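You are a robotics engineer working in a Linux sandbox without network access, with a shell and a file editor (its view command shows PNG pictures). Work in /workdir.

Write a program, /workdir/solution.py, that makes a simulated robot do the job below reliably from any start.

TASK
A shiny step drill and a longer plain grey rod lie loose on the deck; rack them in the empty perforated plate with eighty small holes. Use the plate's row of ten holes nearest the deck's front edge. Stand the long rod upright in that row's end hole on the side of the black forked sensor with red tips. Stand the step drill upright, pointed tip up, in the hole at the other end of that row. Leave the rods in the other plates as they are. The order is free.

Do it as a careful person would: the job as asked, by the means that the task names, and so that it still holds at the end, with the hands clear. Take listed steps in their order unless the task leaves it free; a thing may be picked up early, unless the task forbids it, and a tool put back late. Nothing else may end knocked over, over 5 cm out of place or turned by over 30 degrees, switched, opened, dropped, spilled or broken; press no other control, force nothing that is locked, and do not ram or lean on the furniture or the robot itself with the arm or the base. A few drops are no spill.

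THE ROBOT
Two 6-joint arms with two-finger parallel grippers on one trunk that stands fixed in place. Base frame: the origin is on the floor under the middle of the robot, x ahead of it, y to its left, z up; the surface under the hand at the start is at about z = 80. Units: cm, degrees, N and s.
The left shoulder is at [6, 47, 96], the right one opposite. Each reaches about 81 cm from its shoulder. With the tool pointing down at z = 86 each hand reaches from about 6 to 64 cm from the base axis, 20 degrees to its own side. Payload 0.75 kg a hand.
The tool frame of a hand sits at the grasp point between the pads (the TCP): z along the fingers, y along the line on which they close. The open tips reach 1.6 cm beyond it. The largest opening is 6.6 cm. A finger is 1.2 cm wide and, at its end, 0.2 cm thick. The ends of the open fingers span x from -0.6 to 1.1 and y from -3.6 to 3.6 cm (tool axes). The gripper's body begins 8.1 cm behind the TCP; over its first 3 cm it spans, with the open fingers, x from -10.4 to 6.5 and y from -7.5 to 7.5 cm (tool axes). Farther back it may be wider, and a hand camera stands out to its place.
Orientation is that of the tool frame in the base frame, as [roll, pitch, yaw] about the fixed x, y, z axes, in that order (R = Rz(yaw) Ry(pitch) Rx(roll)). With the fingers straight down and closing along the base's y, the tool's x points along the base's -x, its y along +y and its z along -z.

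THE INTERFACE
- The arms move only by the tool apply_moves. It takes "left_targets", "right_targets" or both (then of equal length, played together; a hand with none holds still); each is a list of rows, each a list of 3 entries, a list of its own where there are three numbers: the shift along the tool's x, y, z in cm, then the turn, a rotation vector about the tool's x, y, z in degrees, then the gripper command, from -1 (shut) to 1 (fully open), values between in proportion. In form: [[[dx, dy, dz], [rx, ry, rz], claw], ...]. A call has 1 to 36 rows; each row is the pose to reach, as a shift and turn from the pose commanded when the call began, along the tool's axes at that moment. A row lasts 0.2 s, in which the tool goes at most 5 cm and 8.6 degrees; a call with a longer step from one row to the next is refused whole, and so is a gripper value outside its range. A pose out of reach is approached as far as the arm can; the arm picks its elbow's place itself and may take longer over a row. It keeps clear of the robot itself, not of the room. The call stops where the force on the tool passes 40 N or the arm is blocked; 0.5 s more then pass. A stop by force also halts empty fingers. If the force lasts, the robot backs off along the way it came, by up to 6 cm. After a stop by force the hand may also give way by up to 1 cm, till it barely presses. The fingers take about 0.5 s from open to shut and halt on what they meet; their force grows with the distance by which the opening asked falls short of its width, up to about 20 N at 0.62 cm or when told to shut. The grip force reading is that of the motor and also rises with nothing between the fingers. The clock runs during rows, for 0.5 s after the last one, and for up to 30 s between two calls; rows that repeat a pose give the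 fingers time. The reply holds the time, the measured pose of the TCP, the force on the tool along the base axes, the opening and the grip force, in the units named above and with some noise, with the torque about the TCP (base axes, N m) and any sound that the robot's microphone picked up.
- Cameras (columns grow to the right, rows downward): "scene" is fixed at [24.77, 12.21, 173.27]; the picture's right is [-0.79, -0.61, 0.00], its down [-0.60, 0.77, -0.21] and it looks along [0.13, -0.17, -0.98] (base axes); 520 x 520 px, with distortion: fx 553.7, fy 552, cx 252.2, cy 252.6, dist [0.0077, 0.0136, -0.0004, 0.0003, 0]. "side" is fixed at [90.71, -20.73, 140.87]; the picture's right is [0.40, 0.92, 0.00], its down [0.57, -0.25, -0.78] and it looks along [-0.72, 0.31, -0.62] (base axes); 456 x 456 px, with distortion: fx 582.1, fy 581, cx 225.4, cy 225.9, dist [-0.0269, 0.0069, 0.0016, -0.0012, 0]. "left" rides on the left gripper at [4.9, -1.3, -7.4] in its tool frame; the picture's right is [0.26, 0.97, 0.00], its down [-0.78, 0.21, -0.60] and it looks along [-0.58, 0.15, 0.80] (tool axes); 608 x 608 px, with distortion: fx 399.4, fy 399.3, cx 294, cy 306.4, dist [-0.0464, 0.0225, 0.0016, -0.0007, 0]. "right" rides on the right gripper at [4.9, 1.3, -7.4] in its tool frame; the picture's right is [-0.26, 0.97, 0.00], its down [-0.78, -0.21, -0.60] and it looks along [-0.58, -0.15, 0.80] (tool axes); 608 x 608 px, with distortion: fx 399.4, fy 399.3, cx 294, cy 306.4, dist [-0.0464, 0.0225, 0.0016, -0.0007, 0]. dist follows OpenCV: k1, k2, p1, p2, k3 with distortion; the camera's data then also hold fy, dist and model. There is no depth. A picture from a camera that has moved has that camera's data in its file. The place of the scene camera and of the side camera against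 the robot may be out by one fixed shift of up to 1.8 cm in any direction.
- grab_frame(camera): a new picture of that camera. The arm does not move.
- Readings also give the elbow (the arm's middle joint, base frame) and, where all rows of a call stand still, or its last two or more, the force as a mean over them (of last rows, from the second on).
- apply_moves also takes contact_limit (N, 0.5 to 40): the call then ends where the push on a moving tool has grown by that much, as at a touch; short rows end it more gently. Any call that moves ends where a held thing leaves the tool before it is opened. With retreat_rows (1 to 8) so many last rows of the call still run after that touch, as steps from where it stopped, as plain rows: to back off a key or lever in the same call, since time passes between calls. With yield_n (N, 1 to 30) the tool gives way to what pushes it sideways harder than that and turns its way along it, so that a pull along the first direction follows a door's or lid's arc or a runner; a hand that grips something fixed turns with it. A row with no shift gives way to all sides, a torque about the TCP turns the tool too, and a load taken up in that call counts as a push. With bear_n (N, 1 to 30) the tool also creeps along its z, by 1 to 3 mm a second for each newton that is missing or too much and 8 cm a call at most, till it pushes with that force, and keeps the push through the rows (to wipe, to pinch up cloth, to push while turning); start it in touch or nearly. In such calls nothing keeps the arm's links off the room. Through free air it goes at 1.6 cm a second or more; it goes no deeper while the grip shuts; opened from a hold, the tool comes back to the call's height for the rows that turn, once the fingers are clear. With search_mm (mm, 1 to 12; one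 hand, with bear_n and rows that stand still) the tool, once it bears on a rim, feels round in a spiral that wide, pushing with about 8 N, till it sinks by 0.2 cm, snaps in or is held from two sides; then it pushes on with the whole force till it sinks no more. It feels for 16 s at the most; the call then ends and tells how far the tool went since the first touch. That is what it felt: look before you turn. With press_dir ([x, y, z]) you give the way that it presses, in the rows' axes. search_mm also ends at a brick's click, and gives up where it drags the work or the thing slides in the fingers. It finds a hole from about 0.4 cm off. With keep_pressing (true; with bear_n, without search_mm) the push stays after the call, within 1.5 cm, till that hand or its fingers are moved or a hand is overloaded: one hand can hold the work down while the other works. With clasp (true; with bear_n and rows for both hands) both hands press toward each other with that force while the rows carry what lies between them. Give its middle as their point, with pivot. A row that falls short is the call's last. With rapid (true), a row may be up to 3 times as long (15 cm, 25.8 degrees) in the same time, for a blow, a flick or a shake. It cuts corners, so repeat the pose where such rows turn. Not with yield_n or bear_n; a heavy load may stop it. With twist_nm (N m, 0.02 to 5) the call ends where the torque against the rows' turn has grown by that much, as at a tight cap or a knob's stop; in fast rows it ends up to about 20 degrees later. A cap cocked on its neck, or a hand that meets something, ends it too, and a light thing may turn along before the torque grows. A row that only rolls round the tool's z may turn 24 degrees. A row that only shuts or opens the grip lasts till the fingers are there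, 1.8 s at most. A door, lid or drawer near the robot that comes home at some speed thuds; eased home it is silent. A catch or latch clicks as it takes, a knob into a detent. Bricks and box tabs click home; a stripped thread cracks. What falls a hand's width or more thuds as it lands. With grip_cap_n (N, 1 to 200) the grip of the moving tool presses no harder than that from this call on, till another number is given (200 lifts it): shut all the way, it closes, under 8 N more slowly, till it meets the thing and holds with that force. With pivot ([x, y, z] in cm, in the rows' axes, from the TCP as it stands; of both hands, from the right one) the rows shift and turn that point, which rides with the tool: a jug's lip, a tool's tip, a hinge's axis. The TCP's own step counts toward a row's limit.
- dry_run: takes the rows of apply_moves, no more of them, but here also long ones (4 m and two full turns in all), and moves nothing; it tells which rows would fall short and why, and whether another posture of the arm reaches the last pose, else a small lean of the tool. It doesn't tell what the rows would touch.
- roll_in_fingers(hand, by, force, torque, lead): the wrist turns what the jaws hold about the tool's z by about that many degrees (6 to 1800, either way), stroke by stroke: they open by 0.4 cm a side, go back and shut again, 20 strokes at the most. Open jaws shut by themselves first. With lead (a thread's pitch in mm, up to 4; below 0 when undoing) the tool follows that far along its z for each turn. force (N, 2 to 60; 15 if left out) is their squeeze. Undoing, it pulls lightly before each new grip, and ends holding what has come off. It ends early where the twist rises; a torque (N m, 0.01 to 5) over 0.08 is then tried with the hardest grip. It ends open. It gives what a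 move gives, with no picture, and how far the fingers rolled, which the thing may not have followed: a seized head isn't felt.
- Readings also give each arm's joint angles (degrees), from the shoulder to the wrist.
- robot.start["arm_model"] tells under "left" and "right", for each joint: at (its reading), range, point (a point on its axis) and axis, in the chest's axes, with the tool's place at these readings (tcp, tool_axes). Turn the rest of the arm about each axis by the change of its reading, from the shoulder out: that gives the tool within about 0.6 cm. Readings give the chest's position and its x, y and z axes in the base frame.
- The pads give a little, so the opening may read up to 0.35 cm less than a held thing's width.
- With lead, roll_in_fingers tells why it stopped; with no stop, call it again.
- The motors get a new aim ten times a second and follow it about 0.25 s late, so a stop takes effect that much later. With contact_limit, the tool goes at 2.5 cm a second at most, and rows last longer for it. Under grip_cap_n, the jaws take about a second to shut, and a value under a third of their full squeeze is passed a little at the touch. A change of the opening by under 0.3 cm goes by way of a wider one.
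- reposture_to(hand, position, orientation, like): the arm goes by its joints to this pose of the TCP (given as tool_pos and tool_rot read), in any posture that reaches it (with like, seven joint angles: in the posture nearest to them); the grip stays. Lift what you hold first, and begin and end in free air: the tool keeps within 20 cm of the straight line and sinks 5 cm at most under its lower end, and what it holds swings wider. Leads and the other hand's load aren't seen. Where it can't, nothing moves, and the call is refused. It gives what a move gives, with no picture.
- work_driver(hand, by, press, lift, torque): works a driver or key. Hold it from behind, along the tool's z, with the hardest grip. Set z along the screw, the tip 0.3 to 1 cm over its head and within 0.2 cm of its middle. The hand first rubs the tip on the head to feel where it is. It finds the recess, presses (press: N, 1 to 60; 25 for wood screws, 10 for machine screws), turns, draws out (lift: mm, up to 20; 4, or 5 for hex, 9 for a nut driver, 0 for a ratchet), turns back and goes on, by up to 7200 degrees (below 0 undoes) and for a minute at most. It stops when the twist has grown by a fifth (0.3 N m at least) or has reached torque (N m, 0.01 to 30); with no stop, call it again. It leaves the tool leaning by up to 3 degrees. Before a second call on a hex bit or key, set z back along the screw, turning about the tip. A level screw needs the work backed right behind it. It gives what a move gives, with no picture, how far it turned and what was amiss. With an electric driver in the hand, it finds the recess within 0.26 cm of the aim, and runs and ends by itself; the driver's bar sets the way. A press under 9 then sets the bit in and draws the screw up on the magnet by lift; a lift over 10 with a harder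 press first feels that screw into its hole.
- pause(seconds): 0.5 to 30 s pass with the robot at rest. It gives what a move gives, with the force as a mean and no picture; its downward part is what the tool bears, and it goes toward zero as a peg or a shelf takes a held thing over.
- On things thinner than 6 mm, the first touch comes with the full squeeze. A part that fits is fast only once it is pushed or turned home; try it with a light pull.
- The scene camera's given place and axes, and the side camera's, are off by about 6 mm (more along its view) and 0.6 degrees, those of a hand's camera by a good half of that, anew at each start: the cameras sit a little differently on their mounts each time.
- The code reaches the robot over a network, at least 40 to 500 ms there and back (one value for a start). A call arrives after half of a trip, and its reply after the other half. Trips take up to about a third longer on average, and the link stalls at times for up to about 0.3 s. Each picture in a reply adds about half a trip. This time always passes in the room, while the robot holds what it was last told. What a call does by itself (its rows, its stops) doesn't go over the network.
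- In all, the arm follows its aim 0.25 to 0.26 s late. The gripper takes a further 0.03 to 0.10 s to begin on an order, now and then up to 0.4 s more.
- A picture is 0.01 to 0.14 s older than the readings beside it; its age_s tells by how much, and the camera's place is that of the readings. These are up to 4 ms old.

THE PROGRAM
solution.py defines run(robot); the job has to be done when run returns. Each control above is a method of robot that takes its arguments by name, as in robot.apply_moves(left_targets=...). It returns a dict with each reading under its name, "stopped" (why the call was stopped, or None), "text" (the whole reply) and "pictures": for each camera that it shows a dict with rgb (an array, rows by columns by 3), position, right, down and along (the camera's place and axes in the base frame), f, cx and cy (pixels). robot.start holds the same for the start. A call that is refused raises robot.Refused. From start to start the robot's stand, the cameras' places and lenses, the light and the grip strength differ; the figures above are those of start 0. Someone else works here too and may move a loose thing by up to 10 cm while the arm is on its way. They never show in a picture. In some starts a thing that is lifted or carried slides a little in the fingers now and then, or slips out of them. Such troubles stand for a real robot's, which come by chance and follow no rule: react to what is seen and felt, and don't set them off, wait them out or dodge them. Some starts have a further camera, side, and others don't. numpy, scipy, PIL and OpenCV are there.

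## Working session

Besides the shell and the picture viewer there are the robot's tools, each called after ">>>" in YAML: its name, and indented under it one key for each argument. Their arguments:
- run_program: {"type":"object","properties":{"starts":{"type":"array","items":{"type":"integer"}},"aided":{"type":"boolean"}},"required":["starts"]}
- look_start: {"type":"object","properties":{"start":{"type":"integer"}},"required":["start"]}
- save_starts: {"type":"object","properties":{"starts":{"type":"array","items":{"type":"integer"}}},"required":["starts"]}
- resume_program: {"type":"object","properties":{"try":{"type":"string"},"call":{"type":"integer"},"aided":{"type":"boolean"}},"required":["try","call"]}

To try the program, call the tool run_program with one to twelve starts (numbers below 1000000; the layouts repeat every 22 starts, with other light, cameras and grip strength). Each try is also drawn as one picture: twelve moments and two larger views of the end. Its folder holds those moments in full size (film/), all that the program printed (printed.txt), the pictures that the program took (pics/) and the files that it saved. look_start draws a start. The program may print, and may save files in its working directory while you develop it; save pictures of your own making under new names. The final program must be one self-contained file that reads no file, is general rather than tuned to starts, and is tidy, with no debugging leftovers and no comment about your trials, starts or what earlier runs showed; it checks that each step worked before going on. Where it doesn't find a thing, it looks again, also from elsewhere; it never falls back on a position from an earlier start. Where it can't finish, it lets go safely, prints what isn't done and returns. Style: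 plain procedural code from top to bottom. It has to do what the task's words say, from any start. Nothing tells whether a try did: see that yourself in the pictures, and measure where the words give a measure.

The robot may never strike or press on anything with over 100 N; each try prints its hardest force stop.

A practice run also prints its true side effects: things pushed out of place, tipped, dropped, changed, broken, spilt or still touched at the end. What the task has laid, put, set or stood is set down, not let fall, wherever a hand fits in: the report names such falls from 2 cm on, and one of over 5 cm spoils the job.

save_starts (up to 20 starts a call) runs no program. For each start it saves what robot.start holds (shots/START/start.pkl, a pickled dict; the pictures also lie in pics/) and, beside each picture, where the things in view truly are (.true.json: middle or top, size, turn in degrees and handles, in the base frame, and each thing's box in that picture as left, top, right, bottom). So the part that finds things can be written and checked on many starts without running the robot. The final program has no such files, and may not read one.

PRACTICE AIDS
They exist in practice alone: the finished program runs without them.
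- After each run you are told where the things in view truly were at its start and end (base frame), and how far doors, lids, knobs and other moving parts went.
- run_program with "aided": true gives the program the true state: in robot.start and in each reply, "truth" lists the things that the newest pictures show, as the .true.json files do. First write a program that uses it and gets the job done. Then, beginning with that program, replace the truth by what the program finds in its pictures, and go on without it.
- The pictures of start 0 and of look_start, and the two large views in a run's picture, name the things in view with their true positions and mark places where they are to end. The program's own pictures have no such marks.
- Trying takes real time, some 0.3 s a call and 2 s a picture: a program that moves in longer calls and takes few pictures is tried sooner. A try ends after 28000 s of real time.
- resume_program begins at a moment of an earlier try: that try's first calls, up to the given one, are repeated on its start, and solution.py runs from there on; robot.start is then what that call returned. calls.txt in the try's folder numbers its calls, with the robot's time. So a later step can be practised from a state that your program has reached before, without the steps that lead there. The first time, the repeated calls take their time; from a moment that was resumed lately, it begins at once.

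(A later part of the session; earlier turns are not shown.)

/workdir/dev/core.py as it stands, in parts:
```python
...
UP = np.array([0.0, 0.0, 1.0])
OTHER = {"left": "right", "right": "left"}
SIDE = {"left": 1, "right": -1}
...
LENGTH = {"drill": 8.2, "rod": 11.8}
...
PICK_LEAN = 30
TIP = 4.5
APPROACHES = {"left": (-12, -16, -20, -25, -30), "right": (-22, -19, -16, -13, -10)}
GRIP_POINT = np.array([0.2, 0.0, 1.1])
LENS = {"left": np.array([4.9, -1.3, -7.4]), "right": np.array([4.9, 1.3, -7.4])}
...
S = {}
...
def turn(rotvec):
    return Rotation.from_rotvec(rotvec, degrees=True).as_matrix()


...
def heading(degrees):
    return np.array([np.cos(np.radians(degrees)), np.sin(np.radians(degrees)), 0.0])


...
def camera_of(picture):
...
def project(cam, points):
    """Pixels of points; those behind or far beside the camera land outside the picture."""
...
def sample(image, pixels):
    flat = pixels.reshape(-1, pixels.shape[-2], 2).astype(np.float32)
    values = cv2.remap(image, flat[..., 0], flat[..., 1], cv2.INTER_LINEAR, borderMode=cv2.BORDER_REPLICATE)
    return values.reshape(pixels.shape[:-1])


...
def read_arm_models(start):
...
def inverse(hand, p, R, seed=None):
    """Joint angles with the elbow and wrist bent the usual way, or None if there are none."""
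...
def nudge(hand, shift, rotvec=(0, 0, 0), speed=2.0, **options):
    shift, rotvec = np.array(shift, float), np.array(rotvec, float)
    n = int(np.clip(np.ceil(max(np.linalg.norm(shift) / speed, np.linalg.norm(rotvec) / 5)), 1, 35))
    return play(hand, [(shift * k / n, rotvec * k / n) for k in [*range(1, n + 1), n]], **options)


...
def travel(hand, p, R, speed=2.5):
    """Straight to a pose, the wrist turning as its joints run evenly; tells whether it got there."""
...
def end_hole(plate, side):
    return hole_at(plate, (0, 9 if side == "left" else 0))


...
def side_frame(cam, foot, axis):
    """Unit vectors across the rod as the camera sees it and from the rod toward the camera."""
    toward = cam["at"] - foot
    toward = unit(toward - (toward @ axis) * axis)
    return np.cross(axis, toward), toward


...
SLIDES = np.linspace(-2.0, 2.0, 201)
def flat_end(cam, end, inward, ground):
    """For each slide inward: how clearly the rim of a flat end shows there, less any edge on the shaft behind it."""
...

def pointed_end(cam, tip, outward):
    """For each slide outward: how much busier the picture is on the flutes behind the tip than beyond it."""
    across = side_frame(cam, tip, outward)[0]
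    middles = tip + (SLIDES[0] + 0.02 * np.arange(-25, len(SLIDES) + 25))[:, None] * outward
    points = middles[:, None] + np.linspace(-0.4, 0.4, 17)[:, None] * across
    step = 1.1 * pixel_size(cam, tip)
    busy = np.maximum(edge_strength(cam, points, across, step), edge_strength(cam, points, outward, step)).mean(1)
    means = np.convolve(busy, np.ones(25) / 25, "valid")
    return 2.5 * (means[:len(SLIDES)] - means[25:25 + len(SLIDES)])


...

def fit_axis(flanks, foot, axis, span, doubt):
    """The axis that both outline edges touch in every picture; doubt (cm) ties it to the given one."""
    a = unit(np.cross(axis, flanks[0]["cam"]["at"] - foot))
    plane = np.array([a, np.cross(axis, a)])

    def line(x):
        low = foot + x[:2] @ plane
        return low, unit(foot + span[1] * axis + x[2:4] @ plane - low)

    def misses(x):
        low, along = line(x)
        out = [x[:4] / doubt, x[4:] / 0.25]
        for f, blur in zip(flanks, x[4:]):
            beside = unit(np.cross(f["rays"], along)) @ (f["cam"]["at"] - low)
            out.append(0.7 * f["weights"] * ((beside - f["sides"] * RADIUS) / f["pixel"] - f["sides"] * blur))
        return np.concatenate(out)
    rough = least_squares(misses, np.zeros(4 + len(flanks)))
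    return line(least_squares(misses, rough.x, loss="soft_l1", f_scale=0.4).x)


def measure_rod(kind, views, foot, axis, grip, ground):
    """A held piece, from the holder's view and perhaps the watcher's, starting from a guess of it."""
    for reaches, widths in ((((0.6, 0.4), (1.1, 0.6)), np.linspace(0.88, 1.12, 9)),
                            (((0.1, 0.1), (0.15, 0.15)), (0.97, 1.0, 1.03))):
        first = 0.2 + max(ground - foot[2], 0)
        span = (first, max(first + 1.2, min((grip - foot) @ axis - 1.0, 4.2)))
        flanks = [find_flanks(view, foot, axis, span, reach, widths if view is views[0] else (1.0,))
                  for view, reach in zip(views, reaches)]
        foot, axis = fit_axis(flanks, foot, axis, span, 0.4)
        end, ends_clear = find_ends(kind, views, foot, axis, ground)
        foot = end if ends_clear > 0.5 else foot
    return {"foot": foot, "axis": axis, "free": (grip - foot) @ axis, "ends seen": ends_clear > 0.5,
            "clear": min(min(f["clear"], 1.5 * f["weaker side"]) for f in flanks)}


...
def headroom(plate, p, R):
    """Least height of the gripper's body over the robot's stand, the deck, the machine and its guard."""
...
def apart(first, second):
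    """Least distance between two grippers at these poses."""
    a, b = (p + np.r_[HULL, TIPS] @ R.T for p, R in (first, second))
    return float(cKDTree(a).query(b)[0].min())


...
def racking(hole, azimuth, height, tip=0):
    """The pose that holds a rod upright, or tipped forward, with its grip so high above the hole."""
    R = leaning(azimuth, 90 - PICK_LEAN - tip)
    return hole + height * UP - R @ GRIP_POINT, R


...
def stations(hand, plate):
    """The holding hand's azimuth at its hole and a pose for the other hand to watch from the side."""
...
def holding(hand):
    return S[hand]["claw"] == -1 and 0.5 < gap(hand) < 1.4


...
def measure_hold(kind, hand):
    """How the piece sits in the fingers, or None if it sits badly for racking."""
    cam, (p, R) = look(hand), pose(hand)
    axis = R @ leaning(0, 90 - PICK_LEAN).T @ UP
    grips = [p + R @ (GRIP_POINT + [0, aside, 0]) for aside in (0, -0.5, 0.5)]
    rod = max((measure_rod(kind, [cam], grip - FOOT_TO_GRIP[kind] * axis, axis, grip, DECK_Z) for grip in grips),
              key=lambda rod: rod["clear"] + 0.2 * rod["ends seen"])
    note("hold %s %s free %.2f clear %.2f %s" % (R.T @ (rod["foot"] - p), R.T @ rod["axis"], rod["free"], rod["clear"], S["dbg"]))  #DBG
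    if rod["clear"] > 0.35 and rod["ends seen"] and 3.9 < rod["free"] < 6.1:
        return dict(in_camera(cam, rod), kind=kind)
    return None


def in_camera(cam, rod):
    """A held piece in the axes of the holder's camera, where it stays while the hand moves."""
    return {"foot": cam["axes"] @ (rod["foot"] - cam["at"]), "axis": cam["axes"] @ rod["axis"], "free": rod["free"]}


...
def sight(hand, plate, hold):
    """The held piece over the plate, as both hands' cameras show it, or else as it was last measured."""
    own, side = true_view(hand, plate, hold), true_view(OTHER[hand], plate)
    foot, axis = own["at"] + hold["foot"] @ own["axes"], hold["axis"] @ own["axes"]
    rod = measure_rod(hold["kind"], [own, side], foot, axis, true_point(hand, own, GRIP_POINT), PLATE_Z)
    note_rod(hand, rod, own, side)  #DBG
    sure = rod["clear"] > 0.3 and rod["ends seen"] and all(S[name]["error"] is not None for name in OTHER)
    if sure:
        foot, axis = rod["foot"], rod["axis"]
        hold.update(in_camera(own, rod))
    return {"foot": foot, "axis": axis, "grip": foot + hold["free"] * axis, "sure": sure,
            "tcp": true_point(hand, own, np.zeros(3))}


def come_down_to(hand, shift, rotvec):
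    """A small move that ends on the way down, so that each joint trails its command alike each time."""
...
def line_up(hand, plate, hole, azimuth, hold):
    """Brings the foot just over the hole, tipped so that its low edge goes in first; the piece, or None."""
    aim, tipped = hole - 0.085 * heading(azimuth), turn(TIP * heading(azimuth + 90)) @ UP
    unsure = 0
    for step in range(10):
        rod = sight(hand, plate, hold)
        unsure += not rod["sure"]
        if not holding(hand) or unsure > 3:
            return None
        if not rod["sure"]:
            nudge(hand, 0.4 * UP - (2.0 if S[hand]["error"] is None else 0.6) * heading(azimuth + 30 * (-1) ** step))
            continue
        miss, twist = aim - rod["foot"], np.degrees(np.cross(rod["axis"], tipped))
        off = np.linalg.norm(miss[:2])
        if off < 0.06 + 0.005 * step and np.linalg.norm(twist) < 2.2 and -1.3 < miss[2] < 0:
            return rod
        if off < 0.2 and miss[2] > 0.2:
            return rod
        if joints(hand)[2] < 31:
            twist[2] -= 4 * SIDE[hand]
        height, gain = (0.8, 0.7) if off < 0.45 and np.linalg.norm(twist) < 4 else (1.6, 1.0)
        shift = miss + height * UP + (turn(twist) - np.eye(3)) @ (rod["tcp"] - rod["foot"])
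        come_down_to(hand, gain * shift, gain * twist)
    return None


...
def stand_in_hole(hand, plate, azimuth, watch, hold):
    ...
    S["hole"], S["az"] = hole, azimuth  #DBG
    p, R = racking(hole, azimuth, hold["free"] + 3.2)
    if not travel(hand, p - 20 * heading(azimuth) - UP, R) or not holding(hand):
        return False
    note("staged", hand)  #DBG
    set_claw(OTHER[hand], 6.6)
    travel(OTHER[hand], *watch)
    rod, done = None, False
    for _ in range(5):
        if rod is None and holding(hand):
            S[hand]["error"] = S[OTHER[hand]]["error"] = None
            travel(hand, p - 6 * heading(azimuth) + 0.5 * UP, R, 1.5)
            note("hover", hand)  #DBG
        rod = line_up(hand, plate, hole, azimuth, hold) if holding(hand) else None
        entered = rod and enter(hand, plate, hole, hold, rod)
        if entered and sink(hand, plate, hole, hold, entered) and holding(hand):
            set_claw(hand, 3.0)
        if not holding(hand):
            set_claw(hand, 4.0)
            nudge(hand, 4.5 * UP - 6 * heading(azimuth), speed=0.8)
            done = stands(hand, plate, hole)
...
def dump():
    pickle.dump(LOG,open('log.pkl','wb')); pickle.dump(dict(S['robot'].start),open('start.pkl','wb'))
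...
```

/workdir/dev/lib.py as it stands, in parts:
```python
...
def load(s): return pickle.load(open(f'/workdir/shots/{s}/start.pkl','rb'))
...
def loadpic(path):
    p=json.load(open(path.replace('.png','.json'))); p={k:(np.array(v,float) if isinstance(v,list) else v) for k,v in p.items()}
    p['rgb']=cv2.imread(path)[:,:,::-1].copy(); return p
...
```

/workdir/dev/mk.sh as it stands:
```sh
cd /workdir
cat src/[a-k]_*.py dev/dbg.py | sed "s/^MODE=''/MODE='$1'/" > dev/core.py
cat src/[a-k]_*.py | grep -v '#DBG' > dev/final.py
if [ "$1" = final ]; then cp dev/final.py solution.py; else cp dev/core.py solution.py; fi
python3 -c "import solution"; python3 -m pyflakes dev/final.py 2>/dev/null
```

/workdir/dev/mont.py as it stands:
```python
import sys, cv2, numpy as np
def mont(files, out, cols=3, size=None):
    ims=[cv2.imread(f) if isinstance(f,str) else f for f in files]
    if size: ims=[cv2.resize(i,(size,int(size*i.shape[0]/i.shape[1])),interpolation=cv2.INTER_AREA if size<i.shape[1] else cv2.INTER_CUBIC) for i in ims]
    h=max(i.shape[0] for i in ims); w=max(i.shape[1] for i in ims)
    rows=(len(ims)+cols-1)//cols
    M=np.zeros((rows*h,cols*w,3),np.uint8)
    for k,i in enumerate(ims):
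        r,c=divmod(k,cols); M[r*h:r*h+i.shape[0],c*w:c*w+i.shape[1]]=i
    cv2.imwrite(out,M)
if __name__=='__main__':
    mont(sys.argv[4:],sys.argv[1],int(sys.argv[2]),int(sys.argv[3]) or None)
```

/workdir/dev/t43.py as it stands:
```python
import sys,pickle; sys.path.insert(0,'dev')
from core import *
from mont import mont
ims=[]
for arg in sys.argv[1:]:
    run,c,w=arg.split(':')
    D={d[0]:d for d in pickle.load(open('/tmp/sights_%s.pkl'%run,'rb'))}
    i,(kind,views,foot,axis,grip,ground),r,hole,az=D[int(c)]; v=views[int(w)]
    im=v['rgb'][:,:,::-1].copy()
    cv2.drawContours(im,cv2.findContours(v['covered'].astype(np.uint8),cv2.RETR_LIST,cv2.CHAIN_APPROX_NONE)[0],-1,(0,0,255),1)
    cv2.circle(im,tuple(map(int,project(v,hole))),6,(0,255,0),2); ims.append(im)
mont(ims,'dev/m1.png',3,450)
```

```bash
cd /workdir && for r in 026_start119 026_start113 026_start9; do python3 dev/replay.py $r 110 | tail -1; grep -A1 ' hover ' runs/$r/notes.txt | grep foot | cut -c1-120; done; grep -n 'foot\|hover\|sink' runs/026_start113/notes.txt | sed -n 1,28p | cut -c1-130
```

```text
24 sights
 27  49.5 foot [-4.07 0.16 5.05] lean [-9.2 3.5] free 5.18 clear 0.52 end 0.00 1.65 n16/76 m2/5 elbow 62
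 60  89.8 foot [-3.92 0.13 4.57] lean [-9.7 3.9] free 5.58 clear 0.54 end 0.00 2.14 n17/76 m2/5 elbow 62
130 177.9 foot [-6.03 -0.72 3.92] lean [ 6.9 -3.3] free 4.64 clear 0.75 end 0.00 2.55 n61/55 m3/5 elbow 93
22 sights
 25  48.5 foot [-6.07 1.1 2.76] lean [ 1.6 -4. ] free 4.67 clear 0.81 end 0.00 2.28 n53/75 m1/6 elbow 63
 62  80.9 foot [-5.81 1.18 3.87] lean [ 1.2 -4.3] free 4.59 clear 0.77 end 0.00 2.10 n42/76 m1/6 elbow 62
119 161.5 foot [-6.88 0.18 4.29] lean [0.5 2.8] free 5.06 clear 0.87 end 0.00 2.11 n48/60 m2/5 elbow 98
20 sights
 25  47.0 foot [-4.65 0.26 5.19] lean [-9.6 3.7] free 5.36 clear 0.53 end 0.00 2.03 n16/77 m2/5 elbow 62
 90 130.1 foot [-5.71 -0.75 4.12] lean [-0.1 -2.8] free 4.95 clear 0.70 end 0.00 2.62 n57/53 m3/4 elbow 94
12: 23  48.5 hover | [49.47, -4.56, 97.59] F[-12 -19 0] gap 1.02 q[ 60 41 63 -62 68 93]
13: 25  48.5 foot [-6.07 1.1 2.76] lean [ 1.6 -4. ] free 4.67 clear 0.81 end 0.00 2.28 n53/75 m1/6 elbow 63
14: 28  52.7 foot [-0.14 0.33 2.21] lean [ 5.3 -0.7] free 4.65 clear 0.81 end 0.00 1.84 n29/76 m7/12 elbow 51
15: 31  56.2 foot [-0.09 0.09 1.14] lean [ 4.6 -0.4] free 4.69 clear 0.81 end 0.00 1.85 n34/76 m6/11 elbow 53
16: 34  60.0 foot [-0.1 0.08 0.88] lean [4.7 0. ] free 4.73 clear 0.81 end 0.02 0.51 n35/76 m7/11 elbow 53
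17: 37  63.6 foot [-0.09 -0.03 0.56] lean [4.1 0.3] free 4.69 clear 0.86 end 0.00 0.52 n35/76 m7/11 elbow 53
18: 40  65.8 foot [ 0.01 -0.07 -0.02] lean [3.1 0.2] free 4.74 clear 0.85 end 0.00 0.51 n35/76 m7/11 elbow 54
19: 43  68.0 foot [ 0.08 -0.07 -0.02] lean [3.2 0.4] free 4.71 clear 0.83 end 0.00 0.48 n36/75 m7/11 elbow 54
20: 46  70.1 foot [ 0.07 -0.05 -0.03] lean [3.6 0.9] free 4.71 clear 0.85 end 0.12 0.44 n33/75 m7/11 elbow 54
21: 49  72.5 foot [-0.08 -0.05 0.55] lean [5.3 1.3] free 4.70 clear 0.82 end 0.08 0.46 n35/76 m7/11 elbow 52
22: 52  74.1 foot [-0.43 -0.42 0.06] lean [4.6 2.1] free 4.67 clear 0.82 end 0.00 0.50 n37/74 m7/11 elbow 54
23: 55  75.6 foot [-0.91 -0.4 0.02] lean [5. 2.3] free 4.71 clear 0.82 end 0.08 0.49 n38/74 m7/11 elbow 54
24: 58  77.2 foot [-1.66 -0.4 0.03] lean [5.5 2.4] free 4.69 clear 0.86 end 0.12 0.39 n39/76 m7/11 elbow 55
25: 60  80.9 hover | [49.71, -4.55, 98.69] F[14 24 -3] gap 1.02 q[ 60 40 62 -63 68 93]
26: 62  80.9 foot [-5.81 1.18 3.87] lean [ 1.2 -4.3] free 4.59 clear 0.77 end 0.00 2.10 n42/76 m1/6 elbow 62
27: 65  85.1 foot [-0.25 0.34 4.24] lean [ 4. -3.] free 4.69 clear 0.76 end 0.00 2.04 n15/75 m7/12 elbow 52
28: 68  88.6 foot [-0.24 0.23 2.22] lean [ 4.7 -1.1] free 4.65 clear 0.77 end 0.00 2.05 n30/76 m7/11 elbow 53
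29: 71  92.3 foot [-0.11 0.03 1.17] lean [ 5.2 -0.4] free 4.78 clear 0.79 end -0.02 1.72 n33/75 m7/11 elbow 54
30: 74  94.8 foot [ 0.05 -0.01 -0.34] lean [ 3.4 -0. ] free 4.76 clear 0.84 end 0.00 0.51 n36/74 m7/11 elbow 55
31: 77  97.0 foot [ 0.04 -0.02 -0.64] lean [ 3.5 -0.3] free 4.71 clear 0.84 end 0.00 0.57 n34/74 m7/11 elbow 55
32: 80  99.1 foot [-0.03 -0.03 -1.21] lean [ 3.9 -0.3] free 4.61 clear 0.84 end 0.02 0.53 n28/74 m7/11 elbow 56
33: 80  99.1 sink [ 0.27 -0.11 3.4 ] depth 1.21 | [55.5, -6.63, 93.63] F[4 3 5] gap 1.02 q[ 53 48 56 -61 64 86]
34: 83 101.3 foot [-0.03 -0.02 -1.63] lean [ 3.4 -0.8] free 4.67 clear 0.82 end 0.00 0.60 n19/74 m7/11 elbow 57
35: 83 101.3 sink [ 0.22 -0.14 3.03] depth 1.63 | [55.41, -6.66, 93.21] F[ 0 -2 4] gap 1.01 q[ 54 48 57 -62 63 87]
36: 86 103.4 foot [-0.05 -0.01 -1.96] lean [ 3.1 -0.9] free 4.64 clear 0.74 end 0.00 0.56 n19/74 m7/11 elbow 57
37: 86 103.4 sink [ 0.18 -0.13 2.68] depth 1.96 | [55.35, -6.68, 92.87] F[-1 -4 4] gap 1.02 q[ 54 48 57 -62 63 88]
38: 89 105.5 foot [-0.09 0.06 -2.45] lean [ 3.2 -1.4] free 4.66 clear 0.82 end 0.02 0.64 n12/74 m7/11 elbow 57
39: 89 105.5 sink [ 0.15 -0.09 2.2 ] depth 2.45 | [55.3, -6.65, 92.42] F[5 4 6] gap 1.02 q[ 54 49 57 -62 63 89]
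```

```bash
cd /workdir && python3 dev/t43.py 026_start110:53:0 026_start113:25:0 026_start9:25:0
```

```text
(no output)
```

View /workdir/dev/m1.png

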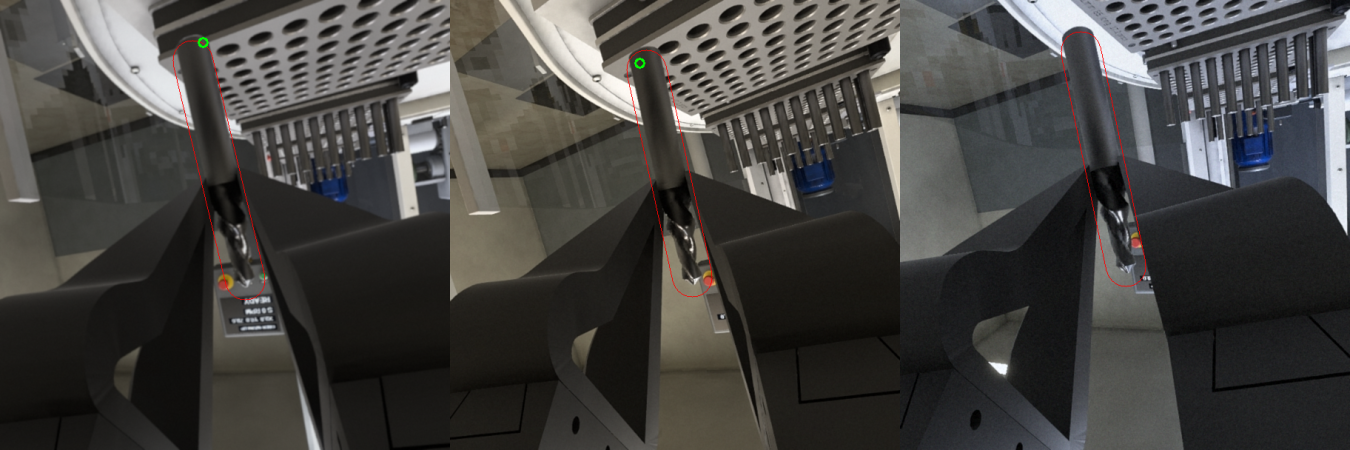

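```bash
cd /workdir && ls /tmp/sights_*.pkl | tr '\n' ' '; cat > dev/t50.py <<'E'
import sys,pickle,glob; sys.path.insert(0,'dev')
from core import *
def strip(cam,foot,axis,more,wide,hp):
    across=side_frame(cam,foot,axis)[0]
    s=np.arange(-more,200+more)*0.02+4.2; u=np.arange(-7-wide,8+wide)*0.04
    g=np.log(sample(cam['grey'],project(cam,foot+s[:,None,None]*axis+u[:,None]*across))+10)
    if hp==1: g=g-cv2.blur(g,(1,41))
    if hp==2: g=np.gradient(cv2.blur(g,(1,5)),axis=0)
    return g
for hp in (0,1,2):
    R=[]
    for fn in sorted(glob.glob('/tmp/sights_*.pkl')):
        D=[d for d in pickle.load(open(fn,'rb')) if d[1][0]=='drill']; prev=None
        for i,(kind,views,foot,axis,grip,ground),r,hole,az in D:
            if r['clear']<0.3: continue
            own=views[0]
            if prev is not None:
                f=own['at']+prev[1]@own['axes']; f=r['foot']+((f-r['foot'])@r['axis'])*r['axis']
                cue=cv2.matchTemplate(strip(own,f,r['axis'],100,3,hp),prev[0],cv2.TM_CCOEFF_NORMED).max(1)
                k=cue.argmax(); far=np.abs(SLIDES-SLIDES[k])>0.35
                R.append((SLIDES[k],cue[k],cue[far].max(),(r['foot']-f)@r['axis'],r['foot'][2]-89,fn[12:-4],i))
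                f=f+SLIDES[k]*r['axis']
            if r['foot'][2]>90 and r['ends seen'] or prev is None: f=r['foot']
            prev=(strip(own,f,r['axis'],0,0,hp),own['axes']@(f-own['at']))
    A=np.array([x[:5] for x in R]); low=A[:,4]<1
    print(hp,len(A),low.sum(),'low: |slide| pct',np.percentile(np.abs(A[low,0]),[50,90,99,100]),'peak',np.percentile(A[low,1],[0,2,10,50]),'rival',np.percentile(A[low,2],[50,90,100]),'| high',np.percentile(np.abs(A[~low,0]-A[~low,3]),[50,90,97]),np.percentile(A[~low,1],[0,2,10,50]))
    if hp==1:
        for x in R:
            if abs(x[0])>0.15 or x[1]<0.6: print('  ',np.round(x[:5],2),x[5:])
E
python3 dev/t50.py
```

```text
/tmp/sights_022_start14.pkl /tmp/sights_022_start19.pkl /tmp/sights_022_start37.pkl /tmp/sights_022_start60.pkl /tmp/sights_023_start3.pkl /tmp/sights_023_start4.pkl /tmp/sights_023_start6.pkl /tmp/sights_024_start10.pkl /tmp/sights_024_start11.pkl /tmp/sights_024_start9.pkl /tmp/sights_025_start110.pkl /tmp/sights_025_start111.pkl /tmp/sights_025_start112.pkl /tmp/sights_025_start113.pkl /tmp/sights_025_start114.pkl /tmp/sights_025_start115.pkl /tmp/sights_025_start116.pkl /tmp/sights_025_start117.pkl /tmp/sights_025_start118.pkl /tmp/sights_025_start119.pkl /tmp/sights_026_start110.pkl /tmp/sights_026_start113.pkl /tmp/sights_026_start119.pkl /tmp/sights_026_start9.pkl 0 396 253 low: |slide| pct [0.   0.02 0.08 0.12] peak [0.78 0.92 0.96 0.98] rival [0.55 0.62 0.72] | high [0.02 0.08 1.3 ] [0.76 0.83 0.87 0.98]
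1 396 253 low: |slide| pct [0.   0.02 0.08 0.12] peak [0.47 0.8  0.88 0.94] rival [0.22 0.32 0.48] | high [0.02 0.08 1.32] [0.47 0.55 0.74 0.93]
   [-0.28  0.84  0.31 -0.26  1.83] ('022_start19', 41)
   [-0.04  0.47  0.21 -0.1   0.05] ('024_start9', 52)
   [-0.04  0.55  0.22 -0.03  3.52] ('024_start9', 78)
   [0.04 0.53 0.21 0.02 4.14] ('024_start9', 81)
   [-0.08  0.47  0.26 -0.1   3.38] ('025_start119', 63)
   [-0.16  0.6   0.16 -0.33  3.56] ('025_start119', 138)
   [-0.06  0.51  0.21 -1.8   2.48] ('026_start110', 70)
   [ 0.    0.55  0.2  -1.62  2.67] ('026_start110', 76)
2 396 253 low: |slide| pct [0.   0.02 0.08 0.12] peak [0.47 0.7  0.85 0.93] rival [0.19 0.25 0.36] | high [0.02 0.09 1.3 ] [0.4  0.47 0.7  0.92]
```

```bash
cd /workdir && cp -r src src_026 && python3 - <<'E'
import re
p='src/f_rod.py'; s=open(p).read()
a=s.index('def pointed_end'); b=s.index('def fit_axis')
s=s[:a]+'''def flute_picture(cam, foot, axis, longer=0, wider=0):
    """The glints on the drill's flutes, on a grid along and across them."""
    s, u = 4.2 + 0.02 * np.arange(-longer, 200 + longer), 0.04 * np.arange(-7 - wider, 8 + wider)
    points = foot + s[:, None, None] * axis + u[:, None] * side_frame(cam, foot, axis)[0]
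    picture = np.log(sample(cam["grey"], project(cam, points)) + 10)
    return picture - cv2.blur(picture, (1, 41))


def same_flutes(cam, foot, axis, flutes):
    """For each slide: how well the drill's flutes match their last picture."""
    return cv2.matchTemplate(flute_picture(cam, foot, axis, len(SLIDES) // 2, 3), flutes, cv2.TM_CCOEFF_NORMED).max(1)


def find_ends(hold, views, foot, axis, ground):
    """The foot slid along the axis to where the views show the piece's ends, and whether they all agree."""
    cues = [[flat_end(view, foot, axis, ground + 0.4)] if foot[2] > ground + 0.9 else [] for view in views]
    if hold["kind"] == "rod":
        for view, its in zip(views, cues):
            its.append(flat_end(view, foot + LENGTH["rod"] * axis, -axis, ground)[::-1])
    elif "flutes" in hold:
        cues[0].append(same_flutes(views[0], foot, axis, hold["flutes"]))
    scores = [np.max([np.roll(its, k, 1) - 0.01 * abs(k) for k in range(-10, 11)], axis=0).sum(0) for its in cues if its]
    best = np.argmax(sum(scores) - 0.12 * np.abs(SLIDES))
    S["dbg"] = "end %.2f %s" % (SLIDES[best], "/".join("%.2f" % score[best] for score in scores))  #DBG
    S["ends"] = [score[best] for score in scores]  #DBG
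    return foot + SLIDES[best] * axis, min(score[best] for score in scores) > 0.3


'''+s[b:]
s=s.replace('def measure_rod(kind, views','def measure_rod(hold, views').replace('''        end, ends_clear = find_ends(kind, views, foot, axis, ground)
        foot = end if ends_clear > 0.5 else foot''','''        end, ends_seen = find_ends(hold, views, foot, axis, ground)
        foot = end if ends_seen else foot''').replace('"ends seen": ends_clear > 0.5','"ends seen": ends_seen')
open(p,'w').write(s)
p='src/i_pick.py'; s=open(p).read()
s=s.replace('measure_rod(kind, [cam]','measure_rod({"kind": kind}, [cam]')
s=s.replace('''    return {"foot": cam["axes"] @ (rod["foot"] - cam["at"]), "axis": cam["axes"] @ rod["axis"], "free": rod["free"]}''','''    return {"foot": cam["axes"] @ (rod["foot"] - cam["at"]), "axis": cam["axes"] @ rod["axis"], "free": rod["free"],
            "flutes": flute_picture(cam, rod["foot"], rod["axis"])}''')
open(p,'w').write(s)
p='src/j_rack.py'; s=open(p).read()
s=s.replace('measure_rod(hold["kind"], [own','measure_rod(hold, [own')
open(p,'w').write(s)
E
sh dev/mk.sh; cat > dev/t51.py <<'E'
import sys,pickle,glob; sys.path.insert(0,'dev')
from core import *
from multiprocessing import Pool
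def one(fn):
    out=[]; hold=None
    for i,(kind,views,foot,axis,grip,ground),r0,hole,az in pickle.load(open(fn,'rb')):
        if isinstance(kind,dict): kind=kind['kind']
        own,side=views
        if own.get('matched') is None or side.get('matched') is None: continue
        if hold is None or hold['kind']!=kind or i>last+12:
            hold=dict(in_camera(own,{'foot':foot,'axis':axis,'free':0}),kind=kind); hold.pop('flutes')
        last=i
        foot,axis=own['at']+hold['foot']@own['axes'],hold['axis']@own['axes']
        if 'flutes' not in hold and foot[2]<90: continue
        wrong=[]
        if foot[2]>90.2 and np.linalg.norm((foot-hole)[:2])<8:
            for d in ([0,1.72,0],[0,-1.72,0],[1.74,0,0],[-1.74,0,0]):
                w=measure_rod(hold,[dict(own,at=own['at']+d),side],foot+d,axis,grip+d,ground); wrong.append((w['clear'],min(S['ends']),np.linalg.norm((w['foot']-r0['foot'])[:2])))
        r=measure_rod(hold,views,foot,axis,grip,ground)
        out.append((fn[12:-4],i,kind,r['foot'][2]-89,r['clear'],S['ends'],wrong,r['free'],np.linalg.norm((r['foot']-hole)[:2])))
        if r['clear']>0.3 and r['ends seen']: hold.update(in_camera(own,r))
    return out
if __name__=='__main__':
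    R=sum(Pool(2).map(one,sorted(glob.glob('/tmp/sights_*.pkl'))),[]); pickle.dump(R,open('/tmp/t51.pkl','wb'))
    for kind in ('drill','rod'):
        for name,sel in (('high',lambda z:z>0.9),('low',lambda z:z<=0.9)):
            Q=[x for x in R if x[2]==kind and sel(x[3])]
            print(kind,name,len(Q),'own',np.percentile([x[5][0] for x in Q],[0,2,10,50]),'side',np.percentile([x[5][1] for x in Q if len(x[5])>1] or [0],[0,2,10,50]))
        for name,sel in (('far',lambda x:x[8]>2),('near',lambda x:x[8]<=2)):
            W=np.array([x[6] for x in R if x[2]==kind and x[6] and sel(x)])
            print('  wrong locks passing',name,len(W),((W[...,0]>0.3)&(W[...,1]>0.3)).mean(0),'clear only',(W[...,0]>0.3).mean(0),'err',np.median(W[...,2],0))
    for x in R:
        if x[4]<0.3 or min(x[5])<0.36: print(x[:3],np.round([x[3],x[4],x[8]],2),np.round(x[5],2))
E
time python3 dev/t51.py
```

```text
drill high 168 own [0.47 0.57 0.77 1.59] side [0.11 0.41 0.58 0.66]
drill low 244 own [0.57 0.82 0.88 0.94] side [0. 0. 0. 0.]
  wrong locks passing far 31 [0.35 0.48 0.   0.  ] clear only [1.   1.   0.06 0.45] err [1.73 1.72 1.16 1.32]
  wrong locks passing near 93 [0.41 0.34 0.   0.24] clear only [0.92 1.   0.02 0.43] err [1.91 1.91 1.09 1.09]
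rod high 90 own [0.38 0.72 1.   1.22] side [-0.36 -0.02  0.15  1.26]
rod low 151 own [0.01 0.07 0.36 0.52] side [-0.21 -0.07  0.01  0.7 ]
  wrong locks passing far 20 [0.7  0.2  0.   0.05] clear only [0.9 0.7 0.  0.2] err [1.86 1.89 1.29 1.27]
  wrong locks passing near 40 [0.28 0.03 0.03 0.2 ] clear only [0.28 0.17 0.15 0.28] err [1.71 1.71 1.55 1.46]
('022_start19', 122, 'rod') [-1.53  0.76  0.22] [0.01 0.26]
('022_start19', 125, 'rod') [-2.46  0.77  0.23] [0.34 0.36]
('022_start19', 128, 'rod') [-2.47  0.79  0.21] [0.32 0.5 ]
('022_start37', 101, 'rod') [-1.34  0.6   0.17] [0.25 0.25]
('022_start37', 104, 'rod') [-1.42  0.7   0.25] [ 0.46 -0.13]
('022_start37', 107, 'rod') [-1.96  0.82  0.19] [0.32 0.42]
('023_start3', 161, 'rod') [-1.47  0.74  0.26] [ 0.55 -0.21]
('023_start3', 164, 'rod') [-2.    0.83  0.27] [0.36 0.15]
('023_start4', 203, 'rod') [-2.06  0.77  0.22] [ 0.63 -0.13]
('023_start6', 189, 'rod') [-1.42  0.75  0.21] [0.4  0.09]
('023_start6', 192, 'rod') [-1.96  0.76  0.25] [0.04 0.31]
('023_start6', 195, 'rod') [-2.4   0.81  0.23] [0.35 0.39]
('024_start10', 107, 'rod') [-1.26  0.75  0.19] [0.37 0.22]
('024_start10', 116, 'rod') [-2.32  0.8   0.23] [0.28 0.54]
('024_start11', 102, 'rod') [2.24 0.27 0.97] [1.34 0.12]
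('024_start11', 105, 'rod') [1.16 0.09 0.35] [1.4  0.33]
('024_start11', 108, 'rod') [1.4  0.15 0.09] [1.34 0.21]
('024_start11', 111, 'rod') [1.05 0.18 0.12] [1.37 0.31]
('024_start11', 114, 'rod') [0.03 0.24 0.07] [0.66 0.04]
('024_start11', 117, 'rod') [0.03 0.23 0.09] [0.69 0.04]
('024_start11', 120, 'rod') [0.03 0.24 0.07] [ 0.66 -0.  ]
('024_start11', 123, 'rod') [0.04 0.07 0.36] [ 0.64 -0.  ]
('024_start11', 126, 'rod') [1.65 0.15 0.13] [ 1.27 -0.  ]
('024_start11', 129, 'rod') [1.56 0.15 0.07] [1.27 0.04]
('024_start11', 132, 'rod') [1.08 0.13 0.17] [1.3  0.26]
('024_start11', 135, 'rod') [0.97 0.22 0.03] [1.37 0.15]
('024_start11', 138, 'rod') [0.14 0.25 0.08] [0.66 0.  ]
('024_start11', 141, 'rod') [0.15 0.18 0.06] [ 0.66 -0.05]
('024_start11', 144, 'rod') [0.15 0.14 0.06] [ 0.66 -0.05]
('024_start11', 147, 'rod') [0.37 0.12 0.4 ] [0.63 0.05]
('024_start11', 150, 'rod') [1.64 0.07 0.21] [1.28 0.06]
('024_start11', 153, 'rod') [1.39 0.1  0.08] [1.38 0.2 ]
('024_start11', 156, 'rod') [1.27 0.22 0.16] [1.36 0.18]
('024_start11', 159, 'rod') [0.84 0.17 0.17] [0.66 0.02]
('024_start11', 162, 'rod') [0.82 0.1  0.11] [0.68 0.01]
('024_start11', 165, 'rod') [0.9  0.21 0.16] [0.63 0.01]
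('024_start11', 168, 'rod') [1.09 0.09 0.08] [1.36 0.21]
('024_start11', 171, 'rod') [0.25 0.3  0.04] [ 0.62 -0.02]
('024_start11', 174, 'rod') [0.25 0.24 0.12] [ 0.68 -0.04]
('024_start11', 177, 'rod') [0.24 0.26 0.17] [ 0.66 -0.04]
('024_start11', 180, 'rod') [0.23 0.17 0.17] [ 0.7  -0.02]
('024_start11', 183, 'rod') [3.43 0.13 1.19] [ 1.32 -0.36]
('024_start11', 186, 'rod') [1.09 0.13 1.06] [1.37 0.09]
('024_start11', 189, 'rod') [0.25 0.09 1.16] [ 0.67 -0.02]
('024_start11', 192, 'rod') [0.24 0.13 1.11] [ 0.7  -0.07]
('024_start11', 195, 'rod') [0.19 0.2  1.09] [0.69 0.01]
('024_start11', 198, 'rod') [-0.11  0.13  0.77] [ 0.67 -0.  ]
('024_start11', 201, 'rod') [3.78 0.41 0.32] [0.51 0.03]
('024_start11', 204, 'rod') [1.95 0.14 1.16] [1.45 0.15]
('024_start11', 207, 'rod') [1.37 0.13 1.13] [1.44 0.25]
('024_start11', 222, 'rod') [ 4.01  0.09 10.2 ] [ 0.38 -0.1 ]
('024_start9', 221, 'rod') [-1.99  0.74  0.12] [0.51 0.18]
('024_start9', 224, 'rod') [-2.57  0.79  0.24] [0.7  0.26]
('025_start111', 125, 'rod') [-2.45  0.79  0.19] [0.51 0.29]
('025_start112', 104, 'rod') [-0.15  0.75  0.02] [0.01 0.74]
('025_start113', 120, 'rod') [-1.23  0.76  0.2 ] [0.51 0.09]
('025_start113', 123, 'rod') [-1.8   0.75  0.19] [0.33 0.46]
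('025_start113', 126, 'rod') [-2.34  0.81  0.27] [0.07 0.65]
('025_start115', 127, 'rod') [-1.62  0.76  0.13] [0.57 0.08]
('025_start116', 109, 'rod') [-1.21  0.74  0.17] [0.32 0.49]
('025_start117', 124, 'rod') [-0.52  0.69  0.04] [0.32 0.52]
('025_start117', 130, 'rod') [-1.84  0.8   0.23] [0.22 0.3 ]
('025_start117', 133, 'rod') [-1.99  0.89  0.19] [0.3 0.5]
('025_start119', 173, 'drill') [5.05 0.69 0.79] [1.7  0.34]
('026_start110', 62, 'drill') [ 1.38  0.09 11.16] [0.72 0.63]
('026_start110', 73, 'drill') [2.62 0.39 8.86] [0.47 0.11]
real	0m22.623s
user	0m39.454s
sys	0m2.944s
```

```bash
cd /workdir && python3 - <<'E'
p='src/f_rod.py'; s=open(p).read()
a=s.index('def find_ends'); b=s.index('def fit_axis')
s=s[:a]+'''def find_ends(hold, views, foot, axis, ground):
    """The foot slid along the axis to where the views show the piece's ends, and whether they show them well."""
    cues = [flat_end(view, foot, axis, ground + 0.4) for view in views if foot[2] > ground + 0.9]
    if hold["kind"] == "rod":
        cues += [flat_end(view, foot + LENGTH["rod"] * axis, -axis, ground)[::-1] for view in views]
    elif "flutes" in hold:
        cues.append(same_flutes(views[0], foot, axis, hold["flutes"]))
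    score = sum((np.max([np.roll(cue, k) - 0.01 * abs(k) for k in range(-10, 11)], axis=0) for cue in cues), 0 * SLIDES)
    best = np.argmax(score - 0.12 * np.abs(SLIDES))
    S["dbg"] = "end %.2f %.2f" % (SLIDES[best], score[best])  #DBG
    return foot + SLIDES[best] * axis, score[best] > 0.45


'''+s[b:]
s=s.replace('''"ends seen": ends_seen,
''','''"ends seen": ends_seen,
            "dbg": S["dbg"],  #DBG
''')
open(p,'w').write(s)
p='src/i_pick.py'; s=open(p).read()
s=s.replace('rod["clear"], S["dbg"]))  #DBG','rod["clear"], rod["dbg"]))  #DBG')
open(p,'w').write(s)
E
sh dev/mk.sh; cat > dev/t52.py <<'E'
# measure_hold over replayed runs
import sys,pickle,glob,os; sys.path.insert(0,'/workdir/dev')
import core, numpy as np
from replay import Fake, Stop
from lib import loadpic
import re
for d in sorted(glob.glob('/workdir/runs/02[2-6]_*')):
    run=os.path.basename(d); log=pickle.load(open(d+'/log.pkl','rb'))
    pics=sorted([f for f in glob.glob(d+'/pics/*.png') if '/000_' not in f],key=lambda f:int(os.path.basename(f).split('_')[0]))
    grabs=[i for i,l in enumerate(log) if l[0]=='grab_frame']; kind=None; o=[]
    for line in open(d+'/notes.txt'):
        w=line.split()
        if len(w)>3 and w[3]=='az': kind=w[2]
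        if w[2]=='hold':
            i=int(w[0])-1; hand=log[i][1]['camera']; cam=core.camera_of(loadpic(pics[grabs.index(i)]))
            core.S['now']=log[i-1][2]; core.look=lambda h:cam; N=[]; core.note=lambda t,*a:N.append(t)
            r=core.measure_hold(kind,hand)
            o.append('%s %s->%s %s%s'%(kind[0],re.search(r'free (\S+)',line)[1],re.search(r'free (\S+)',N[0])[1],N[0].split()[-1],'' if r else ' NONE'))
    print(run[:3],run[9:],' | '.join(o))
E
python3 dev/t52.py
```

```text
022 101 d 4.96->4.98 0.72 | r 4.37->4.37 1.02
022 102 d 4.59->4.59 0.68 | r 5.18->5.18 1.19
022 14 d 4.29->4.29 0.70 | r 5.12->5.12 1.18
022 19 d 4.84->4.84 0.63 | r 5.03->5.03 1.23
022 37 d 4.63->4.63 0.67 | r 4.79->4.79 1.21
022 60 d 4.66->4.66 0.69 | r 4.58->4.58 1.18
023 3 d 4.74->4.74 0.77 | r 4.95->4.95 1.27
023 4 d 4.74->4.76 0.71 | r 5.10->5.10 1.06
023 5 d 4.60->4.60 0.75 | r 4.92->4.92 1.09
023 6 d 4.98->5.06 0.73 | r 4.81->4.81 1.10
024 10 d 4.64->4.66 0.74 | r 4.96->4.96 1.07
024 11 d 4.84->4.86 0.72 | r 5.12->5.12 1.24 | r 5.40->5.40 1.34 | r 5.45->5.45 1.16 | r 5.39->5.39 1.28 | r 5.42->5.42 1.06
024 9 d 5.18->5.22 0.67 | r 4.86->4.86 1.28
025 110 d 4.90->4.90 0.69 | r 5.35->5.35 1.30
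025 111 d 4.91->4.91 0.66 | r 5.08->5.08 1.22
025 112 d 4.48->4.50 0.66 | r 5.32->5.32 1.17
025 113 d 4.80->4.80 0.71 | r 4.87->4.87 1.24
025 114 d 4.55->4.55 0.80 | r 4.90->4.90 1.05
025 115 d 4.73->4.73 0.60 | r 5.30->5.30 1.10
025 116 d 4.78->4.80 0.72 | r 4.89->4.89 1.07
025 117 d 4.44->4.44 0.66 | r 4.82->4.82 1.27
025 118 d 4.72->4.72 0.77 | r 5.37->5.37 1.09
025 119 d 4.97->4.97 0.68 | d 5.33->5.41 0.68 | r 4.82->4.82 1.29
026 110 d 4.68->4.68 0.73 | r 5.18->5.18 1.26
026 113 d 4.71->4.73 0.74 | r 5.00->5.00 0.70
026 119 d 5.25->5.32 0.65 | r 4.68->4.68 1.22
026 9 d 5.43->5.45 0.70 | r 5.04->5.04 1.33
```

```bash
cd /workdir && python3 - <<'E'
p='src/f_rod.py'; s=open(p).read()
s=s.replace('score[best] > 0.45','score[best] > 0.4'); open(p,'w').write(s)
p='src/j_rack.py'; s=open(p).read()
s=s.replace('''        if not holding(hand) or unsure > 3:
            return None
        if not rod["sure"]:
            nudge(hand, 0.4 * UP - (2.0 if S[hand]["error"] is None else 0.6) * heading(azimuth + 30 * (-1) ** step))
            continue''','''        if not holding(hand) or unsure > 3 or S[hand]["error"] is None:
            return None
        if not rod["sure"]:
            come_down_to(hand, 0.5 * UP + 0.6 * heading(azimuth + 90 * (-1) ** step), np.zeros(3))
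            continue''')
s=s.replace('else (1.6, 1.0)','else (1.9, 1.0)')
s=s.replace('''    for _ in range(5):
        if rod is None and holding(hand):
            S[hand]["error"] = S[OTHER[hand]]["error"] = None
            travel(hand, p - 6 * heading(azimuth) + 0.5 * UP, R, 1.5)
''','''    for back, inward in ((4.5, 0), (5, 1.6), (5, -1), (3.5, 0.8), (6, 0), (4, 1.8)):
        if rod is None and holding(hand):
            S[hand]["error"] = S[OTHER[hand]]["error"] = None
            before = hole - back * heading(azimuth) + inward * heading(azimuth - 90 * SIDE[hand])
            travel(hand, *racking(before, azimuth, hold["free"] + 3.5, SURVEY_TIP), 1.5)
''')
open(p,'w').write(s)
p='src/a_head.py'; s=open(p).read()
s=s.replace('TIP = 4.5\n','TIP = 4.5\nSURVEY_TIP = 16\n'); open(p,'w').write(s)
E
sh dev/mk.sh; cat > dev/t53.py <<'E'
import sys; sys.path.insert(0,'dev')
from core import *
from lib import load
st=load(0); read_arm_models(st)
for y0 in (0,-5,-10):
  for dx in (-0.8,0.8):
    plate={'corner':np.array([56.4+dx,-7.2+y0,89.]),'axes':turn([0,0,1]).T}
    for hand in OTHER:
        az,watch=stations(hand,plate); hole=end_hole(plate,hand); o=[]
        for back,inward in ((4.5, 0), (5, 1.6), (5, -1), (3.5, 0.8), (6, 0), (4, 1.8)):
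            ps=racking(hole-back*heading(az)+inward*heading(az-90*SIDE[hand]),az,8.3,16); q=inverse(hand,*ps)
            o.append('none' if q is None else 'e%.0f w%.0f a%.1f h%.1f'%(q[2],q[4],apart(watch,ps),headroom(plate,*ps)))
        print(y0,dx,hand[0],round(az),' | '.join(o))
E
python3 dev/t53.py
```

```text
0 -0.8 l -11 e82 w43 a7.0 h10.5 | e80 w45 a5.4 h12.2 | e85 w42 a7.9 h11.1 | e78 w45 a6.5 h9.8 | e85 w43 a6.9 h12.8 | e77 w46 a5.4 h10.5
0 -0.8 r -15 e51 w74 a7.0 h10.5 | e43 w77 a5.4 h10.5 | e56 w72 a7.9 h6.5 | e44 w76 a6.5 h9.2 | e53 w74 a6.9 h12.2 | e39 w78 a5.4 h9.2
0 0.8 l -11 e78 w44 a7.0 h10.5 | e76 w45 a5.4 h12.2 | e81 w42 a7.9 h11.1 | e74 w45 a6.5 h9.8 | e82 w43 a6.9 h12.8 | e73 w46 a5.4 h10.5
0 0.8 r -12 e51 w71 a7.0 h7.8 | e43 w74 a5.4 h10.5 | e56 w69 a7.9 h6.5 | e44 w73 a6.5 h9.2 | e54 w71 a6.9 h12.8 | e39 w75 a5.4 h9.8
-5 -0.8 l -11 e69 w50 a7.0 h10.5 | e66 w52 a5.4 h12.2 | e72 w48 a7.9 h11.1 | e64 w51 a6.5 h9.8 | e73 w49 a6.9 h12.8 | e62 w53 a5.4 h10.5
-5 -0.8 r -21 e61 w73 a7.0 h9.8 | e55 w76 a5.4 h9.2 | e66 w72 a7.9 h10.5 | e56 w74 a6.5 h9.2 | e63 w74 a6.9 h11.1 | e52 w76 a5.4 h9.2
-5 0.8 l -11 e65 w50 a7.0 h10.5 | e62 w52 a5.4 h12.2 | e69 w49 a7.9 h11.1 | e59 w52 a6.5 h9.8 | e69 w49 a6.9 h12.8 | e58 w53 a5.4 h10.5
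-5 0.8 r -21 e57 w74 a7.0 h9.8 | e50 w77 a5.4 h9.2 | e62 w72 a7.9 h10.5 | e51 w75 a6.5 h9.2 | e59 w74 a6.9 h11.1 | e47 w77 a5.4 h9.2
-10 -0.8 l -11 e51 w58 a7.0 h10.5 | e46 w61 a5.4 h12.2 | e56 w56 a7.9 h11.1 | e43 w61 a6.5 h9.8 | e56 w57 a6.9 h12.8 | e41 w62 a5.4 h10.5
-10 -0.8 r -21 e76 w66 a7.0 h9.8 | e71 w68 a5.4 h9.2 | e79 w65 a7.9 h10.5 | e72 w67 a6.5 h9.2 | e77 w67 a6.9 h11.1 | e69 w68 a5.4 h9.2
-10 0.8 l -19 e54 w50 a7.0 h9.8 | e52 w52 a5.4 h11.1 | e59 w48 a7.9 h9.8 | e48 w53 a6.5 h9.2 | e60 w49 a6.9 h11.1 | e47 w54 a5.4 h9.8
-10 0.8 r -21 e72 w66 a7.0 h9.8 | e67 w69 a5.4 h9.2 | e76 w65 a7.9 h10.5 | e68 w67 a6.5 h9.2 | e74 w67 a6.9 h11.1 | e65 w69 a5.4 h9.2
```

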